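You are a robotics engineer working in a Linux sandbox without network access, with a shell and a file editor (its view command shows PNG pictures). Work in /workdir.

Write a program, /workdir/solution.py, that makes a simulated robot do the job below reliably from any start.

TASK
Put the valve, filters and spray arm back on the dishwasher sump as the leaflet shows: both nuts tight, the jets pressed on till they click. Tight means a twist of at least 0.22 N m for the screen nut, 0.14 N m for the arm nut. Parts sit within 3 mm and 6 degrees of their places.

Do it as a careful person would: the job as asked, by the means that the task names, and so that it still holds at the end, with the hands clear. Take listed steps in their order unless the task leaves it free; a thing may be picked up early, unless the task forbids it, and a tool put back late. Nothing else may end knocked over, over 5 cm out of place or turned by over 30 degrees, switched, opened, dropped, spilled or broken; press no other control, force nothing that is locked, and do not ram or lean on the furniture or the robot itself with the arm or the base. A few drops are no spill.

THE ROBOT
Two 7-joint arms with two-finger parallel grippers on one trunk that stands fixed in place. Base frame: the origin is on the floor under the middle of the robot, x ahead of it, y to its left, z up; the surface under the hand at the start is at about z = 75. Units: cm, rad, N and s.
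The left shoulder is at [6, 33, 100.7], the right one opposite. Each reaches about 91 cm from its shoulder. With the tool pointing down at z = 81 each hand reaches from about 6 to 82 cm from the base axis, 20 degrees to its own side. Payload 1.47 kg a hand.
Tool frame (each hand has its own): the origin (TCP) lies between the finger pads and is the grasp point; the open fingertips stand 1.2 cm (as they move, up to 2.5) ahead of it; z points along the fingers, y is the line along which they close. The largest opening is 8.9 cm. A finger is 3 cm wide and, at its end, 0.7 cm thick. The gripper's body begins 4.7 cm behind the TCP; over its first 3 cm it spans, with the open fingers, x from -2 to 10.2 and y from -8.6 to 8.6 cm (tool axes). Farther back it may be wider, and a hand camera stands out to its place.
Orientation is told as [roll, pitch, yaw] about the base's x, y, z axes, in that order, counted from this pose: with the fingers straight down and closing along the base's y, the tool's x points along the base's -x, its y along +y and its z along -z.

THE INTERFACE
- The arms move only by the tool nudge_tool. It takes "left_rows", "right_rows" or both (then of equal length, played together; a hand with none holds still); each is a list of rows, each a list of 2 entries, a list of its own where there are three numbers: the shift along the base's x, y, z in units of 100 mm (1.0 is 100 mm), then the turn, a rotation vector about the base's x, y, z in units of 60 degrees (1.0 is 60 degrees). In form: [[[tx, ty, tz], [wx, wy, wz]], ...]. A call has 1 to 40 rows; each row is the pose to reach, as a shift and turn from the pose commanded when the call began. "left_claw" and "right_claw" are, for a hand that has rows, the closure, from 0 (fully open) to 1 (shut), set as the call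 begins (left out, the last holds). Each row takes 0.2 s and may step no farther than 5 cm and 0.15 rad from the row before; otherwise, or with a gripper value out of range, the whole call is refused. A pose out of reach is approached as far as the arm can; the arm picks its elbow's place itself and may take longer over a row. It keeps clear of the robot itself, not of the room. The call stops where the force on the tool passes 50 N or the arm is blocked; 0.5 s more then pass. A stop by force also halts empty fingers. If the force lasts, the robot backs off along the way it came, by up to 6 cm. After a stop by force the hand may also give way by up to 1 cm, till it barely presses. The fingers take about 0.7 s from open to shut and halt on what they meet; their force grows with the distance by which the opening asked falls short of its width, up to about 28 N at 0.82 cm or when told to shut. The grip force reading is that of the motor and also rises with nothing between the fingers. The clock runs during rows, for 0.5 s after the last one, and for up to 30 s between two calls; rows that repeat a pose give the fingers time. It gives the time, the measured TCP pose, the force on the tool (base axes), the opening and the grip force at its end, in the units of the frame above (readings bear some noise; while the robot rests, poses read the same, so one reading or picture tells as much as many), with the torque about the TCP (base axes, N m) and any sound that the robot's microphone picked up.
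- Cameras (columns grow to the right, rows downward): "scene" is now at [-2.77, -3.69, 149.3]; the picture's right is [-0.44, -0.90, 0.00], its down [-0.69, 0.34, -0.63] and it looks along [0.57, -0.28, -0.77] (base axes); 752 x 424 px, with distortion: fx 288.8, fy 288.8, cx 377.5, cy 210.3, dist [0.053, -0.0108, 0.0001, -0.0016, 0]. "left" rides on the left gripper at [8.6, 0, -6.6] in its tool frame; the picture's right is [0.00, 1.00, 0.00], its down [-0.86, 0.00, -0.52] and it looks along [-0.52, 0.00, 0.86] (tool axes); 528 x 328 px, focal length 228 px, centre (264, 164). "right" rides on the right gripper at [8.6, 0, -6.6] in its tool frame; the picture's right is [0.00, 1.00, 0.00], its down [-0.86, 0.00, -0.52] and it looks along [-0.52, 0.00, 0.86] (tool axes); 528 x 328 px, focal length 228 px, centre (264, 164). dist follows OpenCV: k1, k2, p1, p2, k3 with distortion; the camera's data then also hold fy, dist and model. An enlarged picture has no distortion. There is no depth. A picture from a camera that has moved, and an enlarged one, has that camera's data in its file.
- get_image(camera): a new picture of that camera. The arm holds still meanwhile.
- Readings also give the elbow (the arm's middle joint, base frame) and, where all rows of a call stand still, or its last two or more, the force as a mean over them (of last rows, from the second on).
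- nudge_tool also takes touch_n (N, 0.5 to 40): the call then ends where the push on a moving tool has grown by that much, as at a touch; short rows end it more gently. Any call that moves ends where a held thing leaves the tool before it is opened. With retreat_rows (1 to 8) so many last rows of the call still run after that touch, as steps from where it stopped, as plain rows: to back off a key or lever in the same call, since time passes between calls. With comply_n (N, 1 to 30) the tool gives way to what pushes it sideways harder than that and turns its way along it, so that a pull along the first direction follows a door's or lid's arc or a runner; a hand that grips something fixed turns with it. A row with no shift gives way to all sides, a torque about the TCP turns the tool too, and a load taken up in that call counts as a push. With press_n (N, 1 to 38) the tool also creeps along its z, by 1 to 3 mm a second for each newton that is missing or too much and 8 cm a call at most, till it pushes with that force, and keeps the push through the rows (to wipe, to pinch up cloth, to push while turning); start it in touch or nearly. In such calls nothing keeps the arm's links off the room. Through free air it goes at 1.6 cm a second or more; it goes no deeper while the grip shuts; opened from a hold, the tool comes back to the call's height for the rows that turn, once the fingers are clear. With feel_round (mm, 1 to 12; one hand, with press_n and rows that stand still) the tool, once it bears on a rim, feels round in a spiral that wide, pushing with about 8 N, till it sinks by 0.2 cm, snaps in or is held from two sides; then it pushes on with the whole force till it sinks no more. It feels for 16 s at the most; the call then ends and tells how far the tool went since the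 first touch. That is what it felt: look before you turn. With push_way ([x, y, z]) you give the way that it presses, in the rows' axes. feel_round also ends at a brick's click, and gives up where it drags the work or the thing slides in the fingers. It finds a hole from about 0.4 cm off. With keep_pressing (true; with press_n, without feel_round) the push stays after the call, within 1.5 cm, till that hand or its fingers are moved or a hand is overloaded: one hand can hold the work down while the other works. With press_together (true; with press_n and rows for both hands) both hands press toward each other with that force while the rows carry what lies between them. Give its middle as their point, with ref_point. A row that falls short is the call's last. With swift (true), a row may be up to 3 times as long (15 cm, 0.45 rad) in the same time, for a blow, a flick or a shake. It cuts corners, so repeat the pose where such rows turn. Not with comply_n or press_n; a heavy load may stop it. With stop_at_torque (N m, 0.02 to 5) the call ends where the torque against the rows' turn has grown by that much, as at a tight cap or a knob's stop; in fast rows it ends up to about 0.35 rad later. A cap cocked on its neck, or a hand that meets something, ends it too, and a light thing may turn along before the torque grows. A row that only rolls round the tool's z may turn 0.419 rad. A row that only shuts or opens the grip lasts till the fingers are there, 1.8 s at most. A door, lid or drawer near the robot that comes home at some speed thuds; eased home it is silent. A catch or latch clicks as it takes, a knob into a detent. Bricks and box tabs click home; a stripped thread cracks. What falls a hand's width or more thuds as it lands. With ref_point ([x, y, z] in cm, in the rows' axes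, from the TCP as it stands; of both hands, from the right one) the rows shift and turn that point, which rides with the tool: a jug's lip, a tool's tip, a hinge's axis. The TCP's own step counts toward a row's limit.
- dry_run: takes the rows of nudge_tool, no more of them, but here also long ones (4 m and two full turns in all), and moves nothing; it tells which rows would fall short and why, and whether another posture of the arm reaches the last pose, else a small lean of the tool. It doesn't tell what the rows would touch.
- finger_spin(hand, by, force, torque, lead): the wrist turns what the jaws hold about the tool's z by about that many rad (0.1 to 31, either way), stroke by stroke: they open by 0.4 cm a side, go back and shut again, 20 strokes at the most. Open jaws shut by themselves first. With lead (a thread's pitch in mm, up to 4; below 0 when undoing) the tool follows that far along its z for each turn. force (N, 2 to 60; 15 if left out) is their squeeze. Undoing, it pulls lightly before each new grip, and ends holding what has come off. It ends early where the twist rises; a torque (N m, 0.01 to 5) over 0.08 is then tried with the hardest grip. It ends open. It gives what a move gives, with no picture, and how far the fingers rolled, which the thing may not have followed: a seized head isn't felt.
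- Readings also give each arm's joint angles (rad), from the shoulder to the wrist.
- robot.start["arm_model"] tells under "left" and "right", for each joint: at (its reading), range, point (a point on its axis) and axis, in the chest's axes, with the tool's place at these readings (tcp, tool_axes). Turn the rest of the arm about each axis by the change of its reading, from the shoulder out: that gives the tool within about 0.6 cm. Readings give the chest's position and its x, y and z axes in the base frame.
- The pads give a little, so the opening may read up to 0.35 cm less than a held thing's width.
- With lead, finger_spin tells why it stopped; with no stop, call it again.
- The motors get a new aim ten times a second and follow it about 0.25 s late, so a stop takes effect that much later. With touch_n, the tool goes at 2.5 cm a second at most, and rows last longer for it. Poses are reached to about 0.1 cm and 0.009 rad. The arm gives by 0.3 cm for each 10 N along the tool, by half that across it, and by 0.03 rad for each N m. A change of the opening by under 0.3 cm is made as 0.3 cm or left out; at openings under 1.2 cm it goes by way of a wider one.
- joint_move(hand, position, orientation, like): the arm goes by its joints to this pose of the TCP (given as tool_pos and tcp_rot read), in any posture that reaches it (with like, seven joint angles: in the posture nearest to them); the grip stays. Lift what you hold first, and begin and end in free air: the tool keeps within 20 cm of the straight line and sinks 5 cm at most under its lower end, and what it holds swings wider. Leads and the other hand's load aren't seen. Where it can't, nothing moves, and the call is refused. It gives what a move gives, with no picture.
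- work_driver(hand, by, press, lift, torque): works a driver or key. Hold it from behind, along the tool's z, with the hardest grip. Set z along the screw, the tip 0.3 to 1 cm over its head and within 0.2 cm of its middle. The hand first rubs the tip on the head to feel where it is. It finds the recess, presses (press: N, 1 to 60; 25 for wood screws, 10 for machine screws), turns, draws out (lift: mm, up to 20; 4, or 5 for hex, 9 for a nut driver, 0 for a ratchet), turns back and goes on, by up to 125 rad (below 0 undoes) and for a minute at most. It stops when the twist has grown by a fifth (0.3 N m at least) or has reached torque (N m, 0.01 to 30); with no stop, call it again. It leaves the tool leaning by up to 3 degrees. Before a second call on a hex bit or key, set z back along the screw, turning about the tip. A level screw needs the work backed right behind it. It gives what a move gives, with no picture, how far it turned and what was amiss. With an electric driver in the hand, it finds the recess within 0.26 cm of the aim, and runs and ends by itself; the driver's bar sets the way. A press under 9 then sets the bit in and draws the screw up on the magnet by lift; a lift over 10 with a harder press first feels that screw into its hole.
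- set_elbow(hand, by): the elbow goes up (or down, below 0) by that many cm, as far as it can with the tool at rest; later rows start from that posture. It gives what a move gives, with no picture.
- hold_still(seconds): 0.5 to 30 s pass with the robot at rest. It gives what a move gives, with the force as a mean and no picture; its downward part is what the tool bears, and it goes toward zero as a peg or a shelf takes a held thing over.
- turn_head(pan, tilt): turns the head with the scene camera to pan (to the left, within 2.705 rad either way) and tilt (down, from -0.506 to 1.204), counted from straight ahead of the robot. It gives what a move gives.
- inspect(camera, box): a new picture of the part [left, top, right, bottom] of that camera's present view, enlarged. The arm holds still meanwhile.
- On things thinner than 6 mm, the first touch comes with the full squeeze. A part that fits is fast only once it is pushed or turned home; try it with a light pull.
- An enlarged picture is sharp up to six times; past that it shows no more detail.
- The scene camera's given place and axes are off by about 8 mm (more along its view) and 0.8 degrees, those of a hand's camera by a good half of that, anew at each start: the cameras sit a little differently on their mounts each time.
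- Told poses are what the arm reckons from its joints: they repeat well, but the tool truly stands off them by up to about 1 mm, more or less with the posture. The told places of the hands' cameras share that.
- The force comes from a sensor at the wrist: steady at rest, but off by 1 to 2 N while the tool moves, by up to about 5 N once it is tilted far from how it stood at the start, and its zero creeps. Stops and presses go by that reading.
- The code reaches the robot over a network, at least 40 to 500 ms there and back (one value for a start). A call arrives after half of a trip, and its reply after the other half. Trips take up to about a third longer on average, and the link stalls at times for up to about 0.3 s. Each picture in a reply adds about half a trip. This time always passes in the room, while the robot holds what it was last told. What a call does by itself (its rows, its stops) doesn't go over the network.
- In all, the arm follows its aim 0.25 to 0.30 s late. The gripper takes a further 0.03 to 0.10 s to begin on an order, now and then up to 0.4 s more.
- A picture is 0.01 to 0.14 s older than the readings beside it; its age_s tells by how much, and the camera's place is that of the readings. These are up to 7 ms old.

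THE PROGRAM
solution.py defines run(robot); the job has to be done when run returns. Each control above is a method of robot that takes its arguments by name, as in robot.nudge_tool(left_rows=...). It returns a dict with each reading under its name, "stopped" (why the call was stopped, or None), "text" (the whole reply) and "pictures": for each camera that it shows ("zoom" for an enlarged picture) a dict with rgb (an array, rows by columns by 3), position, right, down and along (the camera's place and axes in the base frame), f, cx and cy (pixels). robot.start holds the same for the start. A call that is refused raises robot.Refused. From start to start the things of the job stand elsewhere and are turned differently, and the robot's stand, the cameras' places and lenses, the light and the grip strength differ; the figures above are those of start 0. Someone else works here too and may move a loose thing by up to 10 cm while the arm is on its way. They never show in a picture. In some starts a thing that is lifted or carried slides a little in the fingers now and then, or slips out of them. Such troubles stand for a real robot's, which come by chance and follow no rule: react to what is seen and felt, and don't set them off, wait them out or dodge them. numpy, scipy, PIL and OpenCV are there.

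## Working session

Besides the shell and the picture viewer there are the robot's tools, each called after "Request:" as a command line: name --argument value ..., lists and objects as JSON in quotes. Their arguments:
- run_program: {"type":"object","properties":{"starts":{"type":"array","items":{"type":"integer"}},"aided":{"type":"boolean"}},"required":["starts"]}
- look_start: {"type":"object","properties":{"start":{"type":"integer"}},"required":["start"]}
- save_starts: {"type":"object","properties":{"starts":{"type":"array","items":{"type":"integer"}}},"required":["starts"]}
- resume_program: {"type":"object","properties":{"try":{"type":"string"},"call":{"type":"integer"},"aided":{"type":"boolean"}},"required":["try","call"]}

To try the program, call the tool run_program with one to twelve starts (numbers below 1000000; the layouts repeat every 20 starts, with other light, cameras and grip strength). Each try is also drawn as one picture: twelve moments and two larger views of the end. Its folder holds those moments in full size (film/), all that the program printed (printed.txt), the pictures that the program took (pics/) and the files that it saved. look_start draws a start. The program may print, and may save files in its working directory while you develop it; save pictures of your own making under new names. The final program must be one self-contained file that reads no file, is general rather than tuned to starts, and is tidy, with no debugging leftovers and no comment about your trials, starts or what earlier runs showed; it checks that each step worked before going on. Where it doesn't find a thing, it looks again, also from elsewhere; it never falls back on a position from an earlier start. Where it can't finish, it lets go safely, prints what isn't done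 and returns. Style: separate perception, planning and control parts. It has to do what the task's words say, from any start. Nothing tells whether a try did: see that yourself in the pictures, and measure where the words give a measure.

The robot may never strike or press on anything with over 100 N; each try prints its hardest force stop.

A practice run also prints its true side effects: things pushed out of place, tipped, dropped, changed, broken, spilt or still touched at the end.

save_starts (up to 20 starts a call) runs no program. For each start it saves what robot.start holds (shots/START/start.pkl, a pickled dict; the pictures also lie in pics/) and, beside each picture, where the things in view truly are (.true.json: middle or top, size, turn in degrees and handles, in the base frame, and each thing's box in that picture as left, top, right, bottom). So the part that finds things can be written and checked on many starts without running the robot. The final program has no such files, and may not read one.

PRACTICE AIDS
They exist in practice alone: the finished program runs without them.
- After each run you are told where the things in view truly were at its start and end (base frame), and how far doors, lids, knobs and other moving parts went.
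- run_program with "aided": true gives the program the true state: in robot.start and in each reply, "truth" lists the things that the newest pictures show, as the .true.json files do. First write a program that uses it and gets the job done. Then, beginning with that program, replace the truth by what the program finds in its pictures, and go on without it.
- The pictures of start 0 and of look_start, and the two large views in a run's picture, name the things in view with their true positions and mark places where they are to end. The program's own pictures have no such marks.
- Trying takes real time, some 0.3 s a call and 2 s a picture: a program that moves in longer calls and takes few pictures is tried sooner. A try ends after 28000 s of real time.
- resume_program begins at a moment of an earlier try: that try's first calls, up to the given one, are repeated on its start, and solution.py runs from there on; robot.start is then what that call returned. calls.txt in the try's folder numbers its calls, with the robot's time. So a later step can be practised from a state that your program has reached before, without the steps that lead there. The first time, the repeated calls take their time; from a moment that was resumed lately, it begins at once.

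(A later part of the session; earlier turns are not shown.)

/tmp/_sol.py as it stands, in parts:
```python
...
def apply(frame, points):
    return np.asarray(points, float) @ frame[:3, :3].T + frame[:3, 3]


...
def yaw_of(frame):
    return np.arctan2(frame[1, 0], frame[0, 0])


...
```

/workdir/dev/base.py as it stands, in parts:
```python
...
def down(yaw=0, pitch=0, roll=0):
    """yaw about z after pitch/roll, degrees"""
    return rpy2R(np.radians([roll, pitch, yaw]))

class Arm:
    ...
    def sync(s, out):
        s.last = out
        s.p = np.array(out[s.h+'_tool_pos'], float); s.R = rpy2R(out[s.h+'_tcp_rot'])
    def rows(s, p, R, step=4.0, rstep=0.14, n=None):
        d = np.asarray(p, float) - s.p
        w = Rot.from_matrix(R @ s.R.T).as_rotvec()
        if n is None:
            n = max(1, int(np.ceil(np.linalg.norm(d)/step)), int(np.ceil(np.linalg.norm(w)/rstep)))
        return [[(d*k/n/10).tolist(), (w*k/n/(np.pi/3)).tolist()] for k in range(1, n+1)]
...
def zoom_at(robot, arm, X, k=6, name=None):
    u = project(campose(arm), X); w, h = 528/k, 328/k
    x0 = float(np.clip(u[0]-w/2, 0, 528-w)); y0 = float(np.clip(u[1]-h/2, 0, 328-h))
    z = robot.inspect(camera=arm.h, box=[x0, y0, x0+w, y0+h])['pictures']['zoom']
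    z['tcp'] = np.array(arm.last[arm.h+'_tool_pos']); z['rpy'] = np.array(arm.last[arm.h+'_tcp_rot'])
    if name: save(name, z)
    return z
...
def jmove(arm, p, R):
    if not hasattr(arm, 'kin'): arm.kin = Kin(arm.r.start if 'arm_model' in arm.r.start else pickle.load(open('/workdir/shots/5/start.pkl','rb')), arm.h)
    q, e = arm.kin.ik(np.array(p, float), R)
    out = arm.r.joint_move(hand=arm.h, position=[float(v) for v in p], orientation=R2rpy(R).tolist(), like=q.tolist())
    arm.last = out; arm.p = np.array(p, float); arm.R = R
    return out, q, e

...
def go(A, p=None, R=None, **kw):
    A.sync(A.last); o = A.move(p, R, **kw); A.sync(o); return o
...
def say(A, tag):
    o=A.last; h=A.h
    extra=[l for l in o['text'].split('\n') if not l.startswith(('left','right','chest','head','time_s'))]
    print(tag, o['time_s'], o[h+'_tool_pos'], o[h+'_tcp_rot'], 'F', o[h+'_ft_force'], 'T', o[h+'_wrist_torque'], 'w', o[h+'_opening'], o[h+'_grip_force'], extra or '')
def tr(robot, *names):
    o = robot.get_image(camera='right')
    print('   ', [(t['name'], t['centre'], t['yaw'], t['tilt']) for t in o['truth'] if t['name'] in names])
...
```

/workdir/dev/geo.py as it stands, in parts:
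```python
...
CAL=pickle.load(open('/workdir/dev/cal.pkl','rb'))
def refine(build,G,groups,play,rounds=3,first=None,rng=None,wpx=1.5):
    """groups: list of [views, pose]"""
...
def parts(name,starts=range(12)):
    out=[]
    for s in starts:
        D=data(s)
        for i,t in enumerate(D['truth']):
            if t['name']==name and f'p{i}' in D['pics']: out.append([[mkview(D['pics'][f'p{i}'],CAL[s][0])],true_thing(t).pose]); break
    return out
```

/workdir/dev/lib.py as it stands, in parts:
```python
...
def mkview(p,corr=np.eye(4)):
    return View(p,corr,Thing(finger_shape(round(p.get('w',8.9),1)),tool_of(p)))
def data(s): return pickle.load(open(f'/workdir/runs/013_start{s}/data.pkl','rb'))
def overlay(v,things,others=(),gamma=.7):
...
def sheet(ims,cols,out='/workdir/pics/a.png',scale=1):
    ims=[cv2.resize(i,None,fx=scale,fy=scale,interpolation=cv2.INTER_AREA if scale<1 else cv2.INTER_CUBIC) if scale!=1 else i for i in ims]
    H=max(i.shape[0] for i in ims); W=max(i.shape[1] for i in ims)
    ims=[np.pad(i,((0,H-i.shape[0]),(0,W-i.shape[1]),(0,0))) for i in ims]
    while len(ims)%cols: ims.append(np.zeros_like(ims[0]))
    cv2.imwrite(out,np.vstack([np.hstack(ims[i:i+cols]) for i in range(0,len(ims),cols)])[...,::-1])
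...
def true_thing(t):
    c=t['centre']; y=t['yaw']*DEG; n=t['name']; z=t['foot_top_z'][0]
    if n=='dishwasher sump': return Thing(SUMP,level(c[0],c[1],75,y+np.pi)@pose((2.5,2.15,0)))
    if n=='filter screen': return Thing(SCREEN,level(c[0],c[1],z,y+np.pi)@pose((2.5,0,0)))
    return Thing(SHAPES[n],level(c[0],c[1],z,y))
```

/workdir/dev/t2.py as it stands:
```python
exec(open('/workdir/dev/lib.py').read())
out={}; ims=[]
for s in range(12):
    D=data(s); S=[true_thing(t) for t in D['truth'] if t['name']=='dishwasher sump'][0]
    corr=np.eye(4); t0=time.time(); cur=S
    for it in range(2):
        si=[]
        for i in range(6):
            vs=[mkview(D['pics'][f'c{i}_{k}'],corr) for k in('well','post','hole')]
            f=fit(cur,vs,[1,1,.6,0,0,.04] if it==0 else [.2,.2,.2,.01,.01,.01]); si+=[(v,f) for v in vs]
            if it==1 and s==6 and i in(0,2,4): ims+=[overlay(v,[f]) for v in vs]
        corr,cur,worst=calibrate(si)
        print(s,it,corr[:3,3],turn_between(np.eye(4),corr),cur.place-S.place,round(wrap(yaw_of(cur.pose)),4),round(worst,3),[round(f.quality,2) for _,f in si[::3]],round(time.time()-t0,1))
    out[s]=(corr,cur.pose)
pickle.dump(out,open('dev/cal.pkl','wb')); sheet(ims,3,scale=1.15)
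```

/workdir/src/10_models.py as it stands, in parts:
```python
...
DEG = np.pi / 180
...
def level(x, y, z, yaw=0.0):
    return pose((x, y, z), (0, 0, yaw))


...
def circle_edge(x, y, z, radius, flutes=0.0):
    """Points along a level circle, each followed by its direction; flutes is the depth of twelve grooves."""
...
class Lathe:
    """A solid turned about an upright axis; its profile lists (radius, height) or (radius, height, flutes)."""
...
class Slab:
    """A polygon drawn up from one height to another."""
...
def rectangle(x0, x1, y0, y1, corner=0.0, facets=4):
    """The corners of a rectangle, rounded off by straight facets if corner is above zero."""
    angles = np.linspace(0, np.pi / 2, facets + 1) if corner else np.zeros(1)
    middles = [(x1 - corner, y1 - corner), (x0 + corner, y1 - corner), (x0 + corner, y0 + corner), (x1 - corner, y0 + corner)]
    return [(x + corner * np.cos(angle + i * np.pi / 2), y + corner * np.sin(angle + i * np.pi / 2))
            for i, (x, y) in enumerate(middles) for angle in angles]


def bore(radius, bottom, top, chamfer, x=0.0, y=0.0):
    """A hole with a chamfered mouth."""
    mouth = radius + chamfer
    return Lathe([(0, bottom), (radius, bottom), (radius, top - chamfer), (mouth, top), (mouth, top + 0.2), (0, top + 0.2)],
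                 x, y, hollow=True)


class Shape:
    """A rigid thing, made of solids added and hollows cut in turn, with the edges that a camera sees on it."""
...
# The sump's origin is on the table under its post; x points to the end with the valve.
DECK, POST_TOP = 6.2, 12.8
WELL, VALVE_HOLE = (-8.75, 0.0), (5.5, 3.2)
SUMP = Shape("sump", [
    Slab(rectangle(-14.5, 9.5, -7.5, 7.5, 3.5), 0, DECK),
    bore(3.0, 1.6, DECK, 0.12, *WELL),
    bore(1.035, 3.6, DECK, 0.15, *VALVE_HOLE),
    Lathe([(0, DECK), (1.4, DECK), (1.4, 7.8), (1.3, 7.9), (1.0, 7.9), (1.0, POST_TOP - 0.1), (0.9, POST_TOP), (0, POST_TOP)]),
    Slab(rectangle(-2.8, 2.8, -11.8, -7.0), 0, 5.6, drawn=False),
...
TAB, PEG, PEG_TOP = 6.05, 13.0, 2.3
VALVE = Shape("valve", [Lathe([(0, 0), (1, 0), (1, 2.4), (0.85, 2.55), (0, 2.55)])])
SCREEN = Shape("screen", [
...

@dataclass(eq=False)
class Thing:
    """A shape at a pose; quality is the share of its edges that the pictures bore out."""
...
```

View /workdir/pics/a.png

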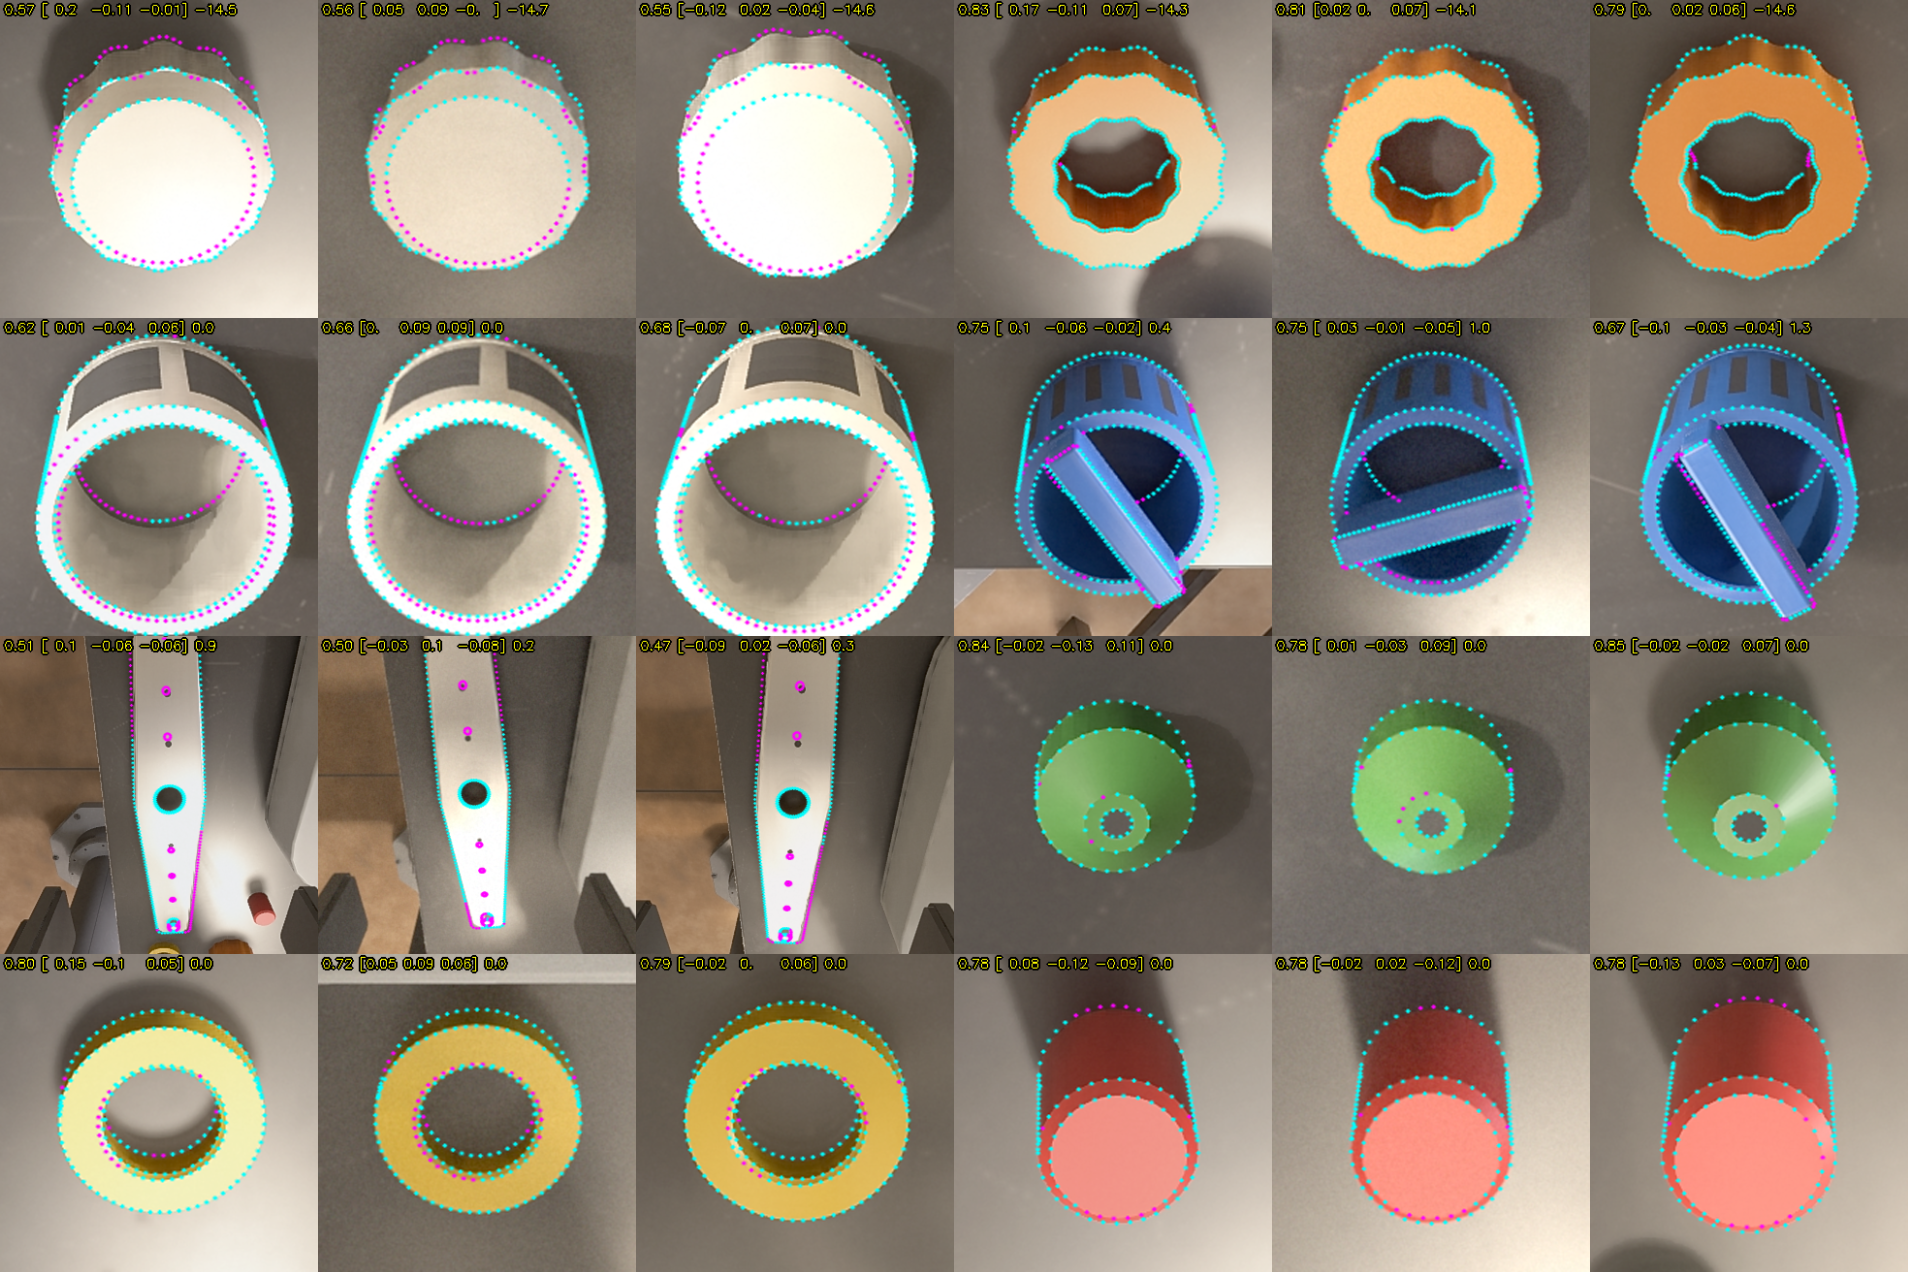

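```bash
cd /workdir; python3 - <<'E'
import re
s=open('src/10_models.py').read()
s=s.replace('DECK, POST_TOP = 6.2, 12.8','DECK, POST_TOP = 6.15, 12.8')
s=s.replace('Slab(rectangle(-14.5, 9.5, -7.5, 7.5, 3.5), 0, DECK)','Slab(rectangle(-14.47, 9.45, -7.47, 7.47, 3.97), 0, DECK)')
s=s.replace('bore(3.0, 1.6, DECK, 0.12, *WELL)','bore(2.935, 1.68, DECK, 0.125, *WELL)').replace('bore(1.035, 3.6, DECK, 0.15,','bore(1.035, 3.55, DECK, 0.125,')
s=s.replace('(1.4, 7.8), (1.3, 7.9), (1.0, 7.9), (1.0, POST_TOP - 0.1), (0.9, POST_TOP)','(1.4, 7.78), (1.31, 7.87), (1, 7.87), (1, POST_TOP - 0.09), (0.91, POST_TOP)')
open('src/10_models.py','w').write(s)
E
python3 dev/t2.py | awk '$2==1'
cat > dev/t5.py <<'E'
exec(open('/workdir/dev/geo.py').read())
def load(f,s=5,w=8.9):
    p=pickle.load(open(f,'rb')); p.setdefault('w',w); return mkview(p,CAL[s][0])
ims=[]
def show(sh,groups,n=3):
    for g in groups[:n]:
        v=g[0][0]; f=Thing(sh,g[1]); im=overlay(v,[f]); ims.append(im[:,64:464])
which=sys.argv[1]
if which=='a':
    groups=parts('arm nut',(0,1,3,4,6,7,8,10))
    for g in groups: g[1]=g[1]@level(0,0,0,15*DEG)
    b=lambda g: Shape('n',[Lathe([(0,0),(g['r0'],0,g['f0']),(g['r1'],g['z1'],g['f1']),(g['r2'],2),(0,2)])])
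    show(refine(b,dict(r0=2.0,f0=.06,r1=2.0,z1=1.6,f1=.04,r2=1.6),groups,[.3,.3,.03,0,0,.1],rng=dict(f0=.03,f1=.03)),groups,4)
    groups=parts('check valve',(0,1,3,4,6,7))
    b=lambda g: Shape('n',[Lathe([(0,0),(1,g['c']),(1,g['h']-g['t']),(1-g['t'],g['h']),(0,g['h'])])])
    show(refine(b,dict(c=.12,h=2.55,t=.15),groups,[.3,.3,.03,0,0,0],rng=dict(t=.03,c=.08)),groups,2)
    groups=parts('fine filter',(0,1,3,4,6,7))
    b=lambda g: Shape('n',[Lathe([(0,0),(2.9,g['c']),(2.9,g['a']),(2.9,g['b']),(2.9,g['h']),(g['ri']+.09,g['h']),(g['ri'],g['h']-.09),(g['ri'],g['f']),(0,g['f'])])])
    show(refine(b,dict(c=.08,a=.7,b=4.8,h=5.6,ri=2.435,f=.4),groups,[.3,.3,.03,0,0,0],rng=dict(a=.3,b=.3,f=.2,c=.06,ri=.03)),groups,2)
    groups=parts('coarse filter',(0,1,3,4,6,7))
    b=lambda g: Shape('n',[Lathe([(0,0),(2.4,g['c']),(2.4,g['h']),(g['ri'],g['h']),(g['ri'],g['f']),(0,g['f'])]),Slab(rectangle(-g['l'],g['l'],-g['w'],g['w']),4.6,g['t'],spacing=.12)])
    show(refine(b,dict(c=.08,h=4.8,ri=2.05,f=.3,l=2.25,w=.4,t=5.95),groups,[.3,.3,.03,0,0,.05],rng=dict(f=.2,c=.06)),groups,4)
    sheet(ims,4,scale=1.15)
else:
    groups=[]
    D=data(5); P=[true_thing(t) for t in D['truth'] if t['name']=='spray arm'][0].pose
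    groups=[[[load(f'runs/006_start5/arm{i}.pkl')],P] for i in range(3)]+parts('spray arm',(1,3,6,7))
    b=lambda g: Shape('n',[Slab([(0,g['w0']),(-g['l']+g['c'],g['w1']),(-g['l'],g['w1']-g['c']),(-g['l'],-g['w1']+g['c']),(-g['l']+g['c'],-g['w1']),(0,-g['w0']),(g['l']-g['c'],-g['w1']),(g['l'],-g['w1']+g['c']),(g['l'],g['w1']-g['c']),(g['l']-g['c'],g['w1'])],0,1.6,.3),bore(1.035,0,1.6,.09),
       *[Lathe([(0,1.6),(.5,1.6),(.5,2.3-.08),(.42,2.3),(0,2.3)],x) for x in(-g['p'],g['p'])]],marks=[circle_edge(s*g[k],0,1.6,g['r']) for s in(-1,1) for k in('d0','d1','d2')])
    show(refine(b,dict(d0=4.0,d1=7.,d2=10.,r=.2,w0=2.6,w1=1.6,l=14.5,c=.3,p=13.),groups,[.3,.3,.05,0,0,.03],rng=dict(d0=.2,d1=.2,d2=.2,r=.06)),groups,4)
    groups=[]
    for s in(0,1,2,3,6,9):
        D=data(s); P=[true_thing(t) for t in D['truth'] if t['name']=='filter screen'][0].pose
        groups.append([[mkview(D['pics'][k],CAL[s][0]) for k in('screen2','screen')],P])
    b=lambda g: Shape('n',[Slab(rectangle(g['x0'],g['x1'],-g['y'],g['y'],g['cr']),0,.3),bore(g['r0'],0,.3,.02),bore(g['r1'],0,.3,.02,g['wx'],0),Slab(rectangle(g['t']-g['tw'],g['t']+g['tw'],-g['tl'],g['tl']),.2,1.85,.2)])
    show(refine(b,dict(x0=-13.5,x1=8.5,y=6.5,cr=3.5,r0=1.44,r1=3.05,wx=-8.75,t=6.05,tw=.6,tl=2.2),groups,[.3,.3,.05,0,0,.02],rng=dict(cr=.4,t=.2)),groups,4)
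    sheet(ims,4,'pics/b.png',scale=1.15)
E
python3 dev/t5.py a > /tmp/a.txt & python3 dev/t5.py b | grep -v '^[01] '; wait; grep -v '^[01] ' /tmp/a.txt
```

```text
0 1 [-0.815 -0.078 -0.787] [ 0.     0.001 -0.001] [ 0.093 -0.08   0.068] 0.0044 0.022 [0.68, 0.66, 0.67, 0.67, 0.69, 0.68] 3.9
1 1 [-0.048  0.4   -0.564] [-0.002  0.001  0.004] [0.057 0.07  0.047] 0.0033 0.044 [0.67, 0.6, 0.68, 0.59, 0.6, 0.69] 3.9
2 1 [ 0.167 -0.091 -0.432] [-0.007 -0.001  0.008] [ 0.085  0.058 -0.118] -0.0034 0.046 [0.66, 0.6, 0.67, 0.62, 0.64, 0.68] 4.0
3 1 [ 0.14   0.323 -0.392] [ 0.003 -0.004 -0.003] [0.037 0.073 0.042] 0.0022 0.042 [0.67, 0.61, 0.67, 0.6, 0.61, 0.68] 4.1
4 1 [ 0.346  0.394 -0.665] [ 0.001 -0.008 -0.003] [0.026 0.071 0.031] 0.0072 0.044 [0.66, 0.6, 0.68, 0.6, 0.61, 0.66] 3.8
5 1 [-0.245  0.361  0.167] [-0.006  0.005 -0.004] [0.192 0.042 0.029] 0.0008 0.04 [0.66, 0.63, 0.68, 0.6, 0.64, 0.71] 3.8
6 1 [ 0.689 -0.309  0.05 ] [ 0.001  0.005 -0.003] [-0.063  0.134  0.033] -0.0001 0.03 [0.64, 0.61, 0.65, 0.58, 0.62, 0.66] 3.9
7 1 [0.207 0.353 0.355] [0.002 0.001 0.006] [-0.054  0.121  0.013] -0.001 0.035 [0.68, 0.61, 0.68, 0.61, 0.65, 0.7] 3.9
8 1 [-0.046 -0.079 -0.847] [ 0.005 -0.003 -0.002] [-0.003  0.038 -0.035] 0.0075 0.038 [0.67, 0.63, 0.69, 0.64, 0.65, 0.7] 4.2
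9 1 [ 0.056 -0.184  0.842] [ 0.01   0.006 -0.013] [-0.079  0.038  0.009] 0.0028 0.036 [0.68, 0.66, 0.69, 0.65, 0.67, 0.68] 4.1
10 1 [ 0.126 -0.03   0.435] [ 0.    -0.     0.003] [0.138 0.128 0.031] 0.0032 0.023 [0.66, 0.61, 0.65, 0.64, 0.67, 0.66] 4.4
11 1 [-0.394  0.088 -0.002] [ 0.005  0.006 -0.   ] [ 0.031 -0.001  0.009] -0.0012 0.047 [0.69, 0.63, 0.7, 0.61, 0.57, 0.7] 4.1
quality [0.35 0.49 0.35 0.51 0.51 0.49 0.49]
quality [0.61 0.61 0.52 0.62 0.63 0.61 0.6 ]
quality [0.67 0.67 0.65 0.63 0.65 0.62 0.62]
2 {'d0': 4.001, 'd1': 7.016, 'd2': 10.034, 'r': 0.198, 'w0': 2.542, 'w1': 1.452, 'l': 14.437, 'c': 0.472, 'p': 12.885}
quality [0.73 0.68 0.68 0.7  0.64 0.69]
quality [0.76 0.72 0.7  0.69 0.72 0.68]
quality [0.77 0.72 0.72 0.72 0.72 0.71]
2 {'x0': -13.563, 'x1': 8.54, 'y': 6.527, 'cr': 3.443, 'r0': 1.441, 'r1': 3.002, 'wx': -8.676, 't': 6.084, 'tw': 0.61, 'tl': 2.136}
quality [0.64 0.64 0.62 0.64 0.62 0.64 0.55 0.63]
quality [0.72 0.72 0.71 0.72 0.71 0.72 0.64 0.72]
quality [0.74 0.73 0.73 0.73 0.72 0.74 0.67 0.75]
2 {'r0': 1.943, 'f0': 0.063, 'r1': 1.986, 'z1': 1.574, 'f1': 0.023, 'r2': 1.591}
quality [0.8  0.78 0.8  0.78 0.79 0.78]
quality [0.8  0.78 0.79 0.77 0.78 0.76]
quality [0.81 0.79 0.8  0.79 0.79 0.78]
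2 {'c': 0.159, 'h': 2.563, 't': 0.156}
quality [0.58 0.59 0.64 0.61 0.6  0.66]
quality [0.64 0.64 0.69 0.68 0.67 0.71]
quality [0.69 0.69 0.74 0.72 0.72 0.75]
2 {'c': 0.169, 'a': 0.177, 'b': 4.433, 'h': 5.619, 'ri': 2.417, 'f': 0.767}
quality [0.76 0.73 0.79 0.73 0.7  0.67]
quality [0.76 0.73 0.8  0.75 0.74 0.72]
quality [0.76 0.72 0.79 0.75 0.75 0.73]
2 {'c': 0.075, 'h': 4.76, 'ri': 2.04, 'f': 0.344, 'l': 2.191, 'w': 0.379, 't': 5.971}
```

View /workdir/pics/a.png

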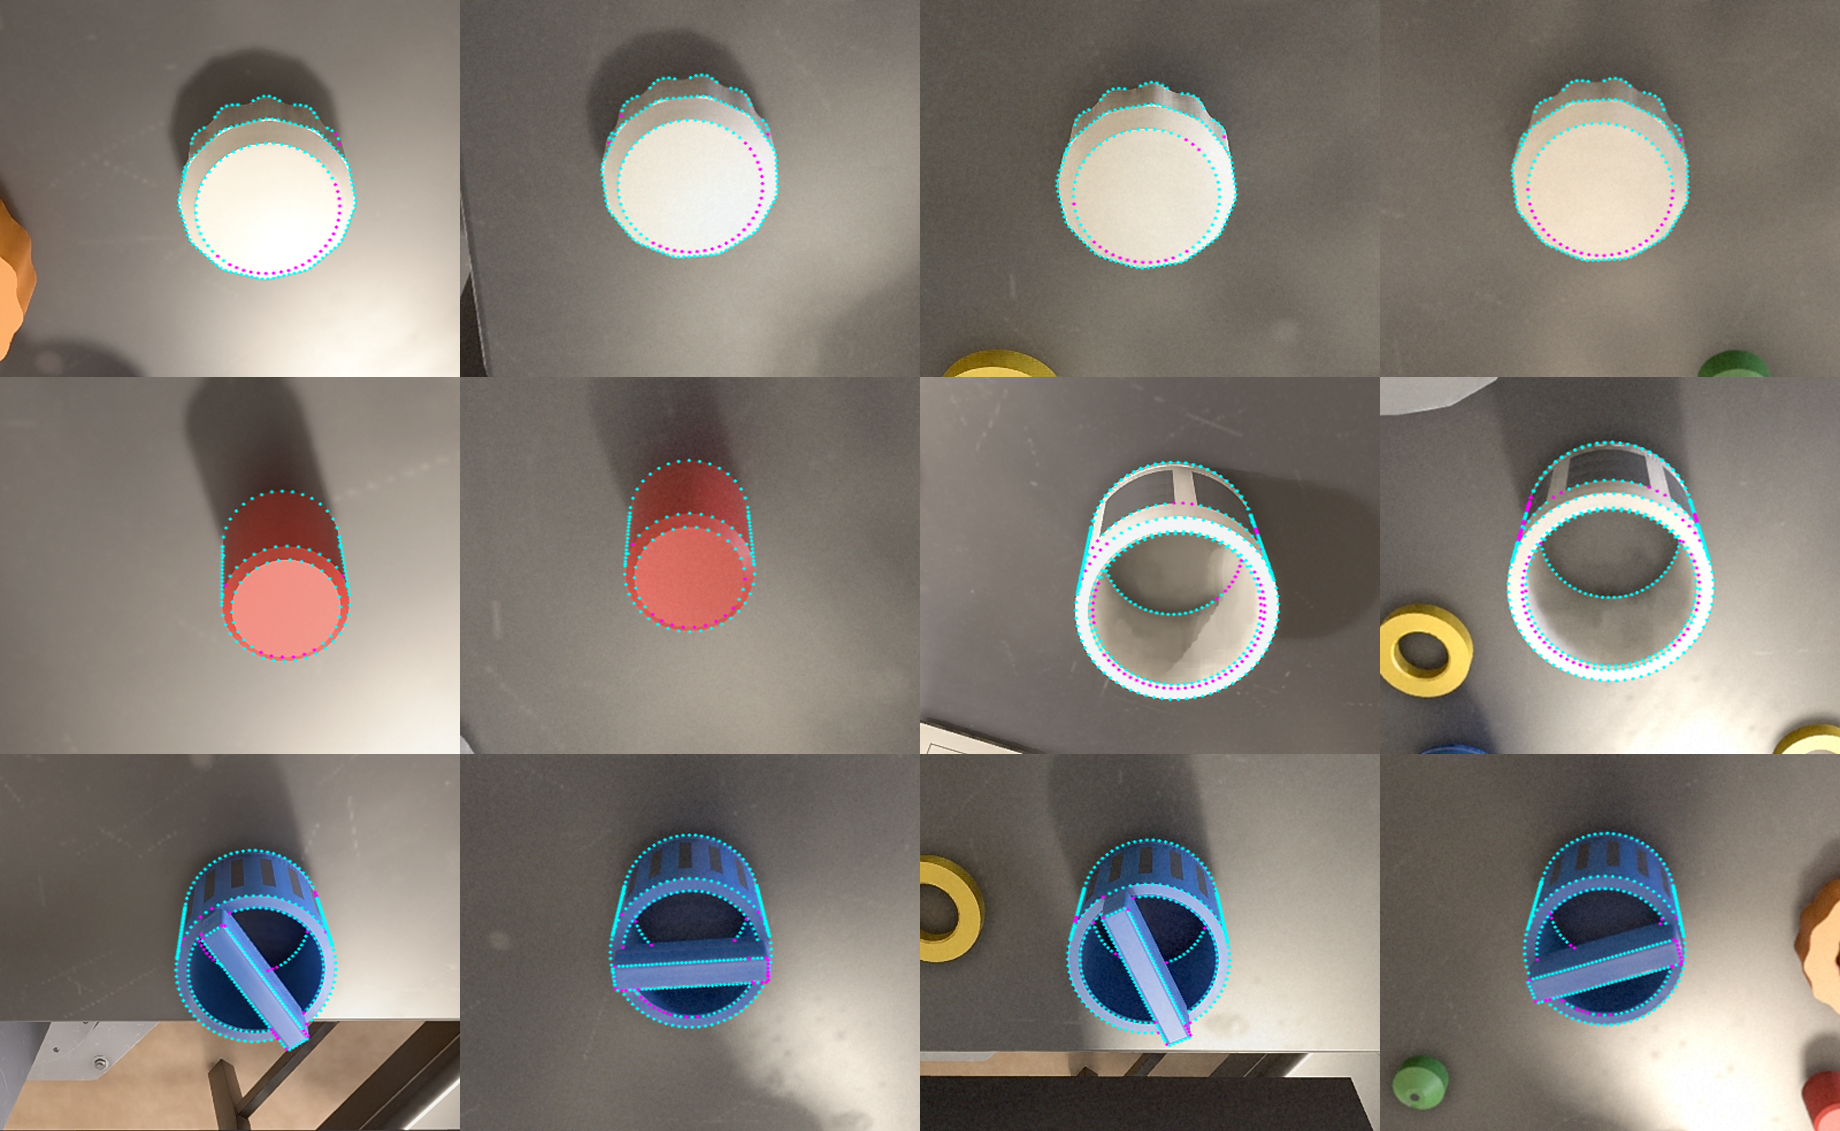

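View /workdir/pics/b.png

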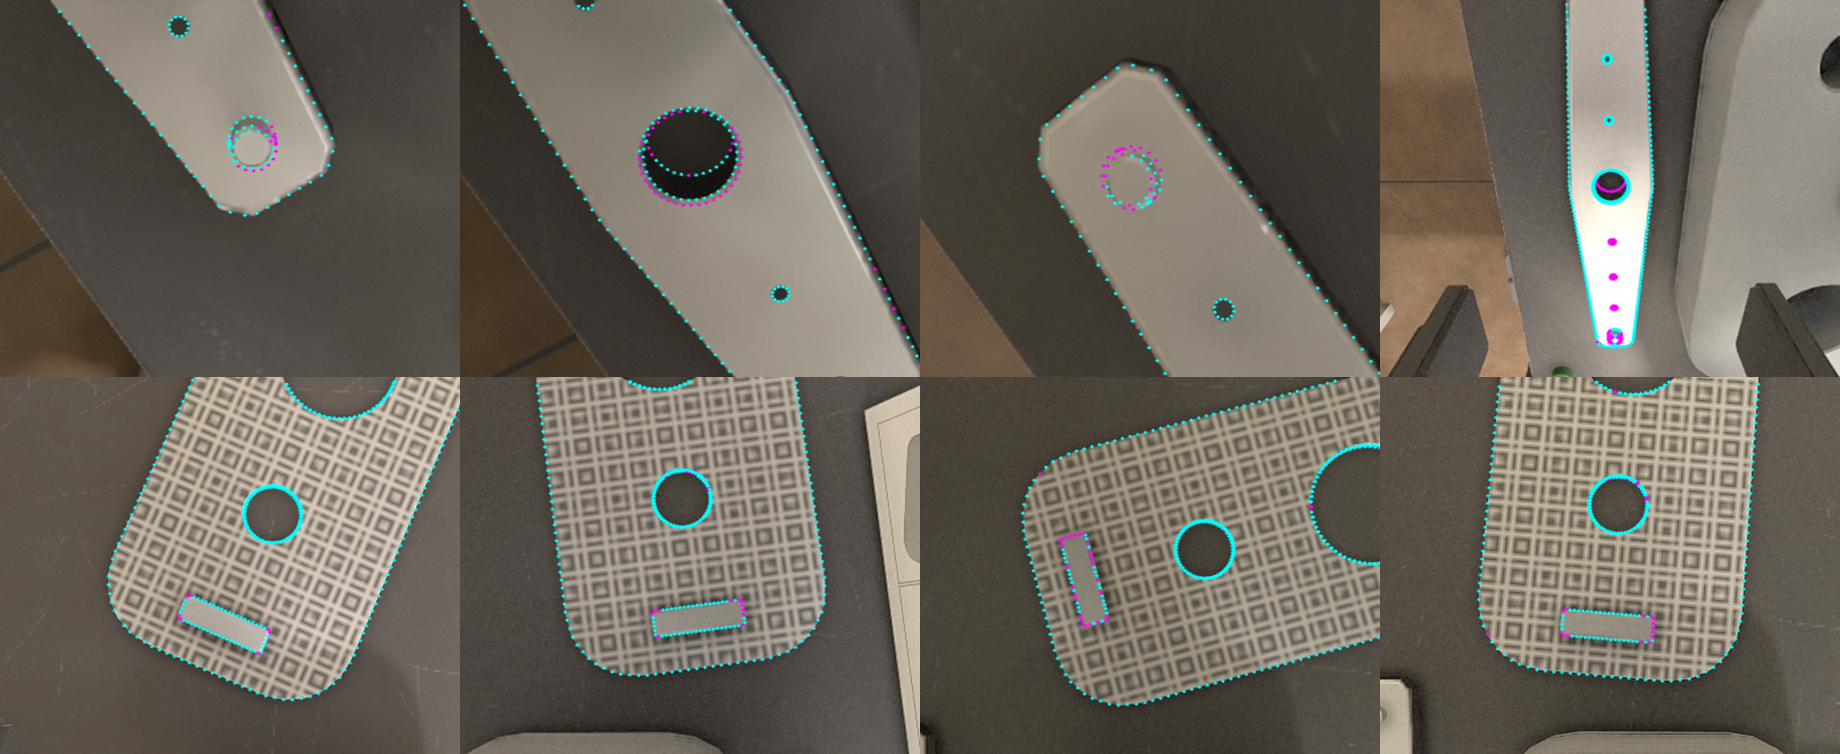

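```bash
cd /workdir; python3 - <<'E'
s=open('src/10_models.py').read()
a=s.index('VALVE = Shape('); b=s.index('@dataclass(eq=False)')
s=s[:a]+'''VALVE = Shape("valve", [Lathe([(0, 0), (0.85, 0), (1, 0.15), (1, 2.41), (0.85, 2.56), (0, 2.56)])])
SCREEN = Shape("screen", [
    Slab(rectangle(-13.53, 8.52, -6.52, 6.52, 3.45), 0, 0.3),
    Lathe([(0, -1), (1.44, -1), (1.44, 0.3), (0, 0.6)], hollow=True),
    Lathe([(0, -1), (3.0, -1), (3.0, 0.3), (0, 0.6)], *WELL, hollow=True),
    Slab(rectangle(TAB - 0.6, TAB + 0.6, -2.15, 2.15), 0.2, 1.85, spacing=0.2)])
SCREEN_NUT = Shape("screen nut", [Lathe([(1.45, 0, 0.06), (2.5, 0, 0.06), (2.5, 1.8, 0.06), (1.45, 1.8, 0.06)])])
FINE_FILTER = Shape("fine filter", [
    Lathe([(0, 0), (2.75, 0), (2.9, 0.15), (2.9, 4.45), (2.9, 5.6), (2.51, 5.6), (2.42, 5.51), (2.42, 0.77), (0, 0.77)])])
COARSE_FILTER = Shape("coarse filter", [
    Lathe([(0, 0), (2.3, 0), (2.4, 0.1), (2.4, 4.77), (2.04, 4.77), (2.04, 0.34), (0, 0.34)]),
    Slab(rectangle(-2.2, 2.2, -0.38, 0.38), 4.6, 5.97, spacing=0.12)])
RING = Shape("ring", [Lathe([(1.04, 0), (1.8, 0), (1.8, 0.8), (1.12, 0.8), (1.04, 0.72)])])
SPRAY_ARM = Shape("spray arm", [
    Slab([(0, 2.54), (-13.97, 1.45), (-14.44, 0.98), (-14.44, -0.98), (-13.97, -1.45),
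          (0, -2.54), (13.97, -1.45), (14.44, -0.98), (14.44, 0.98), (13.97, 1.45)], 0, 1.6, spacing=0.3),
    bore(1.035, 0, 1.6, 0.09),
    *[Lathe([(0, 1.6), (0.5, 1.6), (0.5, PEG_TOP - 0.08), (0.42, PEG_TOP), (0, PEG_TOP)], x) for x in (-PEG, PEG)]],
    marks=[circle_edge(side * x, 0, 1.6, 0.2) for side in (-1, 1) for x in (4, 7, 10)])
ARM_NUT = Shape("arm nut", [Lathe([(0, 0), (1.95, 0, 0.06), (1.99, 1.58, 0.025), (1.59, 2), (0, 2)])])
JET = Shape("jet", [Lathe([(0, 0), (1, 0), (1, 0.9), (0.4, 1.5), (0.19, 1.5), (0, 1.5)])])


'''+s[b:]
open('src/10_models.py','w').write(s)
E
cat > dev/x5.py <<'E'
def run(robot):
    A = Arm(robot,'right'); say(A,'start')
    tr(robot,'spray arm','spray jet','dishwasher sump')
    go(A,[*A.p[:2],98],claw=0)
    peg=np.array([64.66-13,-30.03,86.4])
    jmove(A,[*peg[:2],94],down(180)); say(A,'hover')
    def step(d,n=1,hold=0,**kw):
        d=np.array(d,float); rows=[[(d*k/n/10).tolist(),[0,0,0]] for k in range(1,n+1)]; rows+=[rows[-1]]*hold
        o=robot.nudge_tool(right_rows=rows,**kw); A.sync(o); return o
    cmd=np.array([*peg[:2],94.])
    seq=[[0,0,0]]*3+[[.05,0,0]]*6+[[0,.05,0]]*5+[[0,0,-1]]*4+[[0,0,1]]*4+[[0,0,-4],[0,0,4]]*2+[[0,0,-.2]]*5
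    for d in seq:
        o=step(d); cmd+=d
        print(d,'err',(A.p-cmd).round(2),(np.array(o['right_tcp_rot'])[:2]),o['right_joint angles'])
    for i,(p,R) in enumerate([([*peg[:2],92],down(180)),([*peg[:2],91],down(100)),([*peg[:2],91],down(260)),([peg[0]-2,peg[1],92],down(180,25))]):
        jmove(A,p,R); z=zoom_at(robot,A,peg+[1,0,0],4,f'peg{i}')
E
cat dev/base.py dev/x5.py > solution.py
```

```text
(no output)
```

Request:
resume_program --try "runs/011_start5" --call 200 --aided true

```text
start 5: the program ran to its end; ended at 553 s after 42 calls; force stops 0; side effects: none; picture: runs/014_start5/film.png
truly, at the start (base frame, cm): check valve middle [37.5, -18.4, 76.3], turned -58.0 degrees; filter screen middle [84.4, -32.8, 75.9], turned -84.0 degrees; fine filter middle [44.4, -27.7, 77.8], turned 112.0 degrees; coarse filter middle [33.9, -24.4, 78.0], turned 159.0 degrees; thrust ring middle [36.4, -36.2, 75.4], turned -120.0 degrees; spray arm middle [66.6, -15.4, 76.1], turned -177.0 degrees; thrust ring middle [23.2, -10.5, 75.4], turned -38.0 degrees; screen nut middle [38.8, -54.2, 75.9], turned 24.0 degrees; arm nut middle [50.2, -46.8, 76.0], turned -95.0 degrees; spray jet middle [39.9, -13.1, 75.7], turned -92.0 degrees; spray jet middle [45.8, -19.1, 75.7], turned -43.0 degrees; dishwasher leaflet middle [68.0, -61.9, 88.3], turned 178.0 degrees; dishwasher sump middle [62.0, -32.2, 81.4], turned -180.0 degrees
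truly, at the end (base frame, cm): filter screen middle [62.1, -30.0, 82.1], turned 180.0 degrees; fine filter middle [55.8, -30.0, 79.4], turned 142.0 degrees; coarse filter middle [55.7, -30.1, 80.2], turned 180.0 degrees; spray arm middle [64.5, -30.0, 85.2], turned 180.0 degrees; thrust ring middle [64.5, -30.0, 86.1], turned -69.0 degrees; screen nut middle [64.5, -30.0, 82.4], turned -114.0 degrees; arm nut middle [64.5, -30.0, 87.7], turned 28.0 degrees; spray jet middle [39.9, -13.1, 75.7], turned -92.0 degrees; spray jet middle [45.8, -19.1, 75.7], turned -43.0 degrees; dishwasher sump middle [62.0, -32.1, 81.4], turned -180.0 degrees; dishwasher leaflet middle [68.0, -61.9, 88.3], turned 178.0 degrees
  0.   ] [0.031, -0.005, 0.03, 2.128, 0.003, 1.019, 0.056]
[0.05, 0, 0] err [0.   0.03 0.01] [-0.003  0.   ] [0.033, -0.003, 0.031, 2.126, 0.003, 1.019, 0.058]
[0.05, 0, 0] err [-0.05  0.    0.01] [-0.003  0.   ] [0.031, -0.003, 0.031, 2.126, 0.003, 1.019, 0.058]
[0, 0.05, 0] err [-0.01  0.01 -0.01] [-0.003  0.   ] [0.033, -0.002, 0.031, 2.122, 0.003, 1.019, 0.059]
[0, 0.05, 0] err [-0.01 -0.06 -0.01] [-0.003  0.   ] [0.033, -0.002, 0.031, 2.122, 0.003, 1.019, 0.058]
[0, 0.05, 0] err [ 0.05 -0.02 -0.01] [-0.003  0.   ] [0.033, 0.0, 0.031, 2.121, 0.003, 1.019, 0.059]
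[0, 0.05, 0] err [-0.04 -0.01 -0.01] [-0.003  0.   ] [0.035, -0.002, 0.033, 2.124, 0.003, 1.019, 0.061]
[0, 0.05, 0] err [-0.03 -0.07  0.  ] [-0.003  0.   ] [0.035, -0.002, 0.033, 2.124, 0.003, 1.019, 0.061]
[0, 0, -1] err [ 0.02 -0.04  0.09] [-0.003  0.   ] [0.035, 0.009, 0.033, 2.138, 0.003, 0.993, 0.061]
[0, 0, -1] err [ 0.02 -0.03  0.01] [-0.003  0.   ] [0.035, 0.024, 0.033, 2.154, 0.003, 0.963, 0.063]
[0, 0, -1] err [ 0.05 -0.03  0.01] [-0.003  0.   ] [0.035, 0.037, 0.033, 2.169, 0.002, 0.935, 0.063]
[0, 0, -1] err [ 0.   -0.    0.06] [-0.003  0.   ] [0.035, 0.051, 0.033, 2.183, 0.002, 0.908, 0.063]
[0, 0, 1] err [-0.04 -0.01  0.01] [-0.003  0.   ] [0.035, 0.035, 0.033, 2.173, 0.003, 0.934, 0.063]
[0, 0, 1] err [-0.09 -0.04 -0.03] [-0.003  0.   ] [0.035, 0.021, 0.033, 2.159, 0.003, 0.962, 0.063]
[0, 0, 1] err [ 0.01 -0.06 -0.01] [-0.003  0.   ] [0.035, 0.01, 0.033, 2.14, 0.003, 0.99, 0.063]
[0, 0, 1] err [-0.01 -0.03  0.  ] [-0.003  0.   ] [0.035, -0.002, 0.033, 2.122, 0.003, 1.019, 0.063]
[0, 0, -4] err [ 0.03 -0.01 -0.05] [-0.003 -0.002] [0.035, 0.054, 0.033, 2.183, 0.002, 0.906, 0.065]
[0, 0, 4] err [-0.02 -0.02  0.03] [-0.004  0.002] [0.035, -0.002, 0.033, 2.124, 0.003, 1.019, 0.063]
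[0, 0, -4] err [-0.01 -0.03  0.09] [-0.004  0.   ] [0.035, 0.049, 0.033, 2.185, 0.002, 0.908, 0.063]
[0, 0, 4] err [-0.08 -0.01 -0.05] [-0.004  0.002] [0.035, -0.002, 0.033, 2.126, 0.003, 1.018, 0.063]
[0, 0, -0.2] err [-0.01 -0.02 -0.02] [-0.004  0.   ] [0.035, 0.002, 0.033, 2.128, 0.003, 1.014, 0.063]
[0, 0, -0.2] err [-0.01 -0.02  0.  ] [-0.004  0.   ] [0.035, 0.003, 0.033, 2.131, 0.003, 1.007, 0.063]
[0, 0, -0.2] err [ 0.01 -0.01  0.01] [-0.004  0.   ] [0.035, 0.005, 0.033, 2.133, 0.003, 1.002, 0.063]
[0, 0, -0.2] err [ 0.03 -0.02  0.  ] [-0.004  0.   ] [0.035, 0.009, 0.033, 2.136, 0.003, 0.997, 0.063]
[0, 0, -0.2] err [ 0.01 -0.    0.  ] [-0.004  0.   ] [0.035, 0.01, 0.033, 2.14, 0.003, 0.991, 0.063]
```

```bash
cd /workdir; cat > dev/t6.py <<'E'
exec(open('/workdir/dev/geo.py').read())
def load(f,s=5,w=8.9):
    p=pickle.load(open(f,'rb')); p.setdefault('w',w); return mkview(p,CAL[s][0])
groups=[[[load(f'runs/014_start5/peg{i}.pkl')],level(64.68,-30.0,84.05)] for i in range(4)]
b=lambda g: Shape('n',[Slab([(0,g['w0']),(-g['l']+g['c'],g['w1']),(-g['l'],g['w1']-g['c']),(-g['l'],-g['w1']+g['c']),(-g['l']+g['c'],-g['w1']),(0,-g['w0']),(g['l']-g['c'],-g['w1']),(g['l'],-g['w1']+g['c']),(g['l'],g['w1']-g['c']),(g['l']-g['c'],g['w1'])],0,g['zt'],.15),
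   *[Lathe([(0,1.6),(g['pr'],1.6),(g['pr'],g['pt']-.08),(g['pr']-.08,g['pt']),(0,g['pt'])],x) for x in(-g['p'],g['p'])]],marks=[circle_edge(s*k,0,1.6,.2) for s in(-1,1) for k in(4,7,10)])
G=dict(w0=2.6,w1=1.5,l=14.5,c=.47,p=13.,pr=.5,pt=2.25,zt=1.55)
sh=refine(b,G,groups,[.3,.3,.05,0,0,.02],first=[.3,.5,.1,0,0,.05],rounds=4,rng=dict(zt=.04))
for g in groups: print(g[1][:3,3],yaw_of(g[1]),apply(g[1],(-13,0,2.3)))
sheet([g[0][0].rgb for g in groups]+[overlay(g[0][0],[Thing(sh,g[1])],gamma=1) for g in groups],4,scale=.9)
E
python3 dev/t6.py
```

```text
quality [0.54 0.4  0.4  0.51]
0 {'w0': 2.495, 'w1': 1.482, 'l': 14.494, 'c': 0.515, 'p': 12.953, 'pr': 0.444, 'pt': 2.356, 'zt': 1.571}
quality [0.62 0.42 0.43 0.51]
1 {'w0': 2.479, 'w1': 1.478, 'l': 14.485, 'c': 0.501, 'p': 12.922, 'pr': 0.443, 'pt': 2.377, 'zt': 1.565}
quality [0.6  0.43 0.45 0.53]
2 {'w0': 2.474, 'w1': 1.477, 'l': 14.482, 'c': 0.485, 'p': 12.916, 'pr': 0.449, 'pt': 2.373, 'zt': 1.562}
quality [0.61 0.43 0.48 0.54]
3 {'w0': 2.487, 'w1': 1.478, 'l': 14.481, 'c': 0.469, 'p': 12.915, 'pr': 0.45, 'pt': 2.369, 'zt': 1.56}
[ 64.733 -30.127  83.994] -0.010483308199882527 [ 51.734 -29.991  86.294]
[ 64.665 -29.816  84.016] 0.01589265829760508 [ 51.666 -30.022  86.316]
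[ 64.723 -29.807  84.009] 0.012033541439301031 [ 51.724 -29.963  86.309]
[ 64.647 -29.98   83.89 ] -0.0025244107426950985 [ 51.647 -29.947  86.19 ]
```

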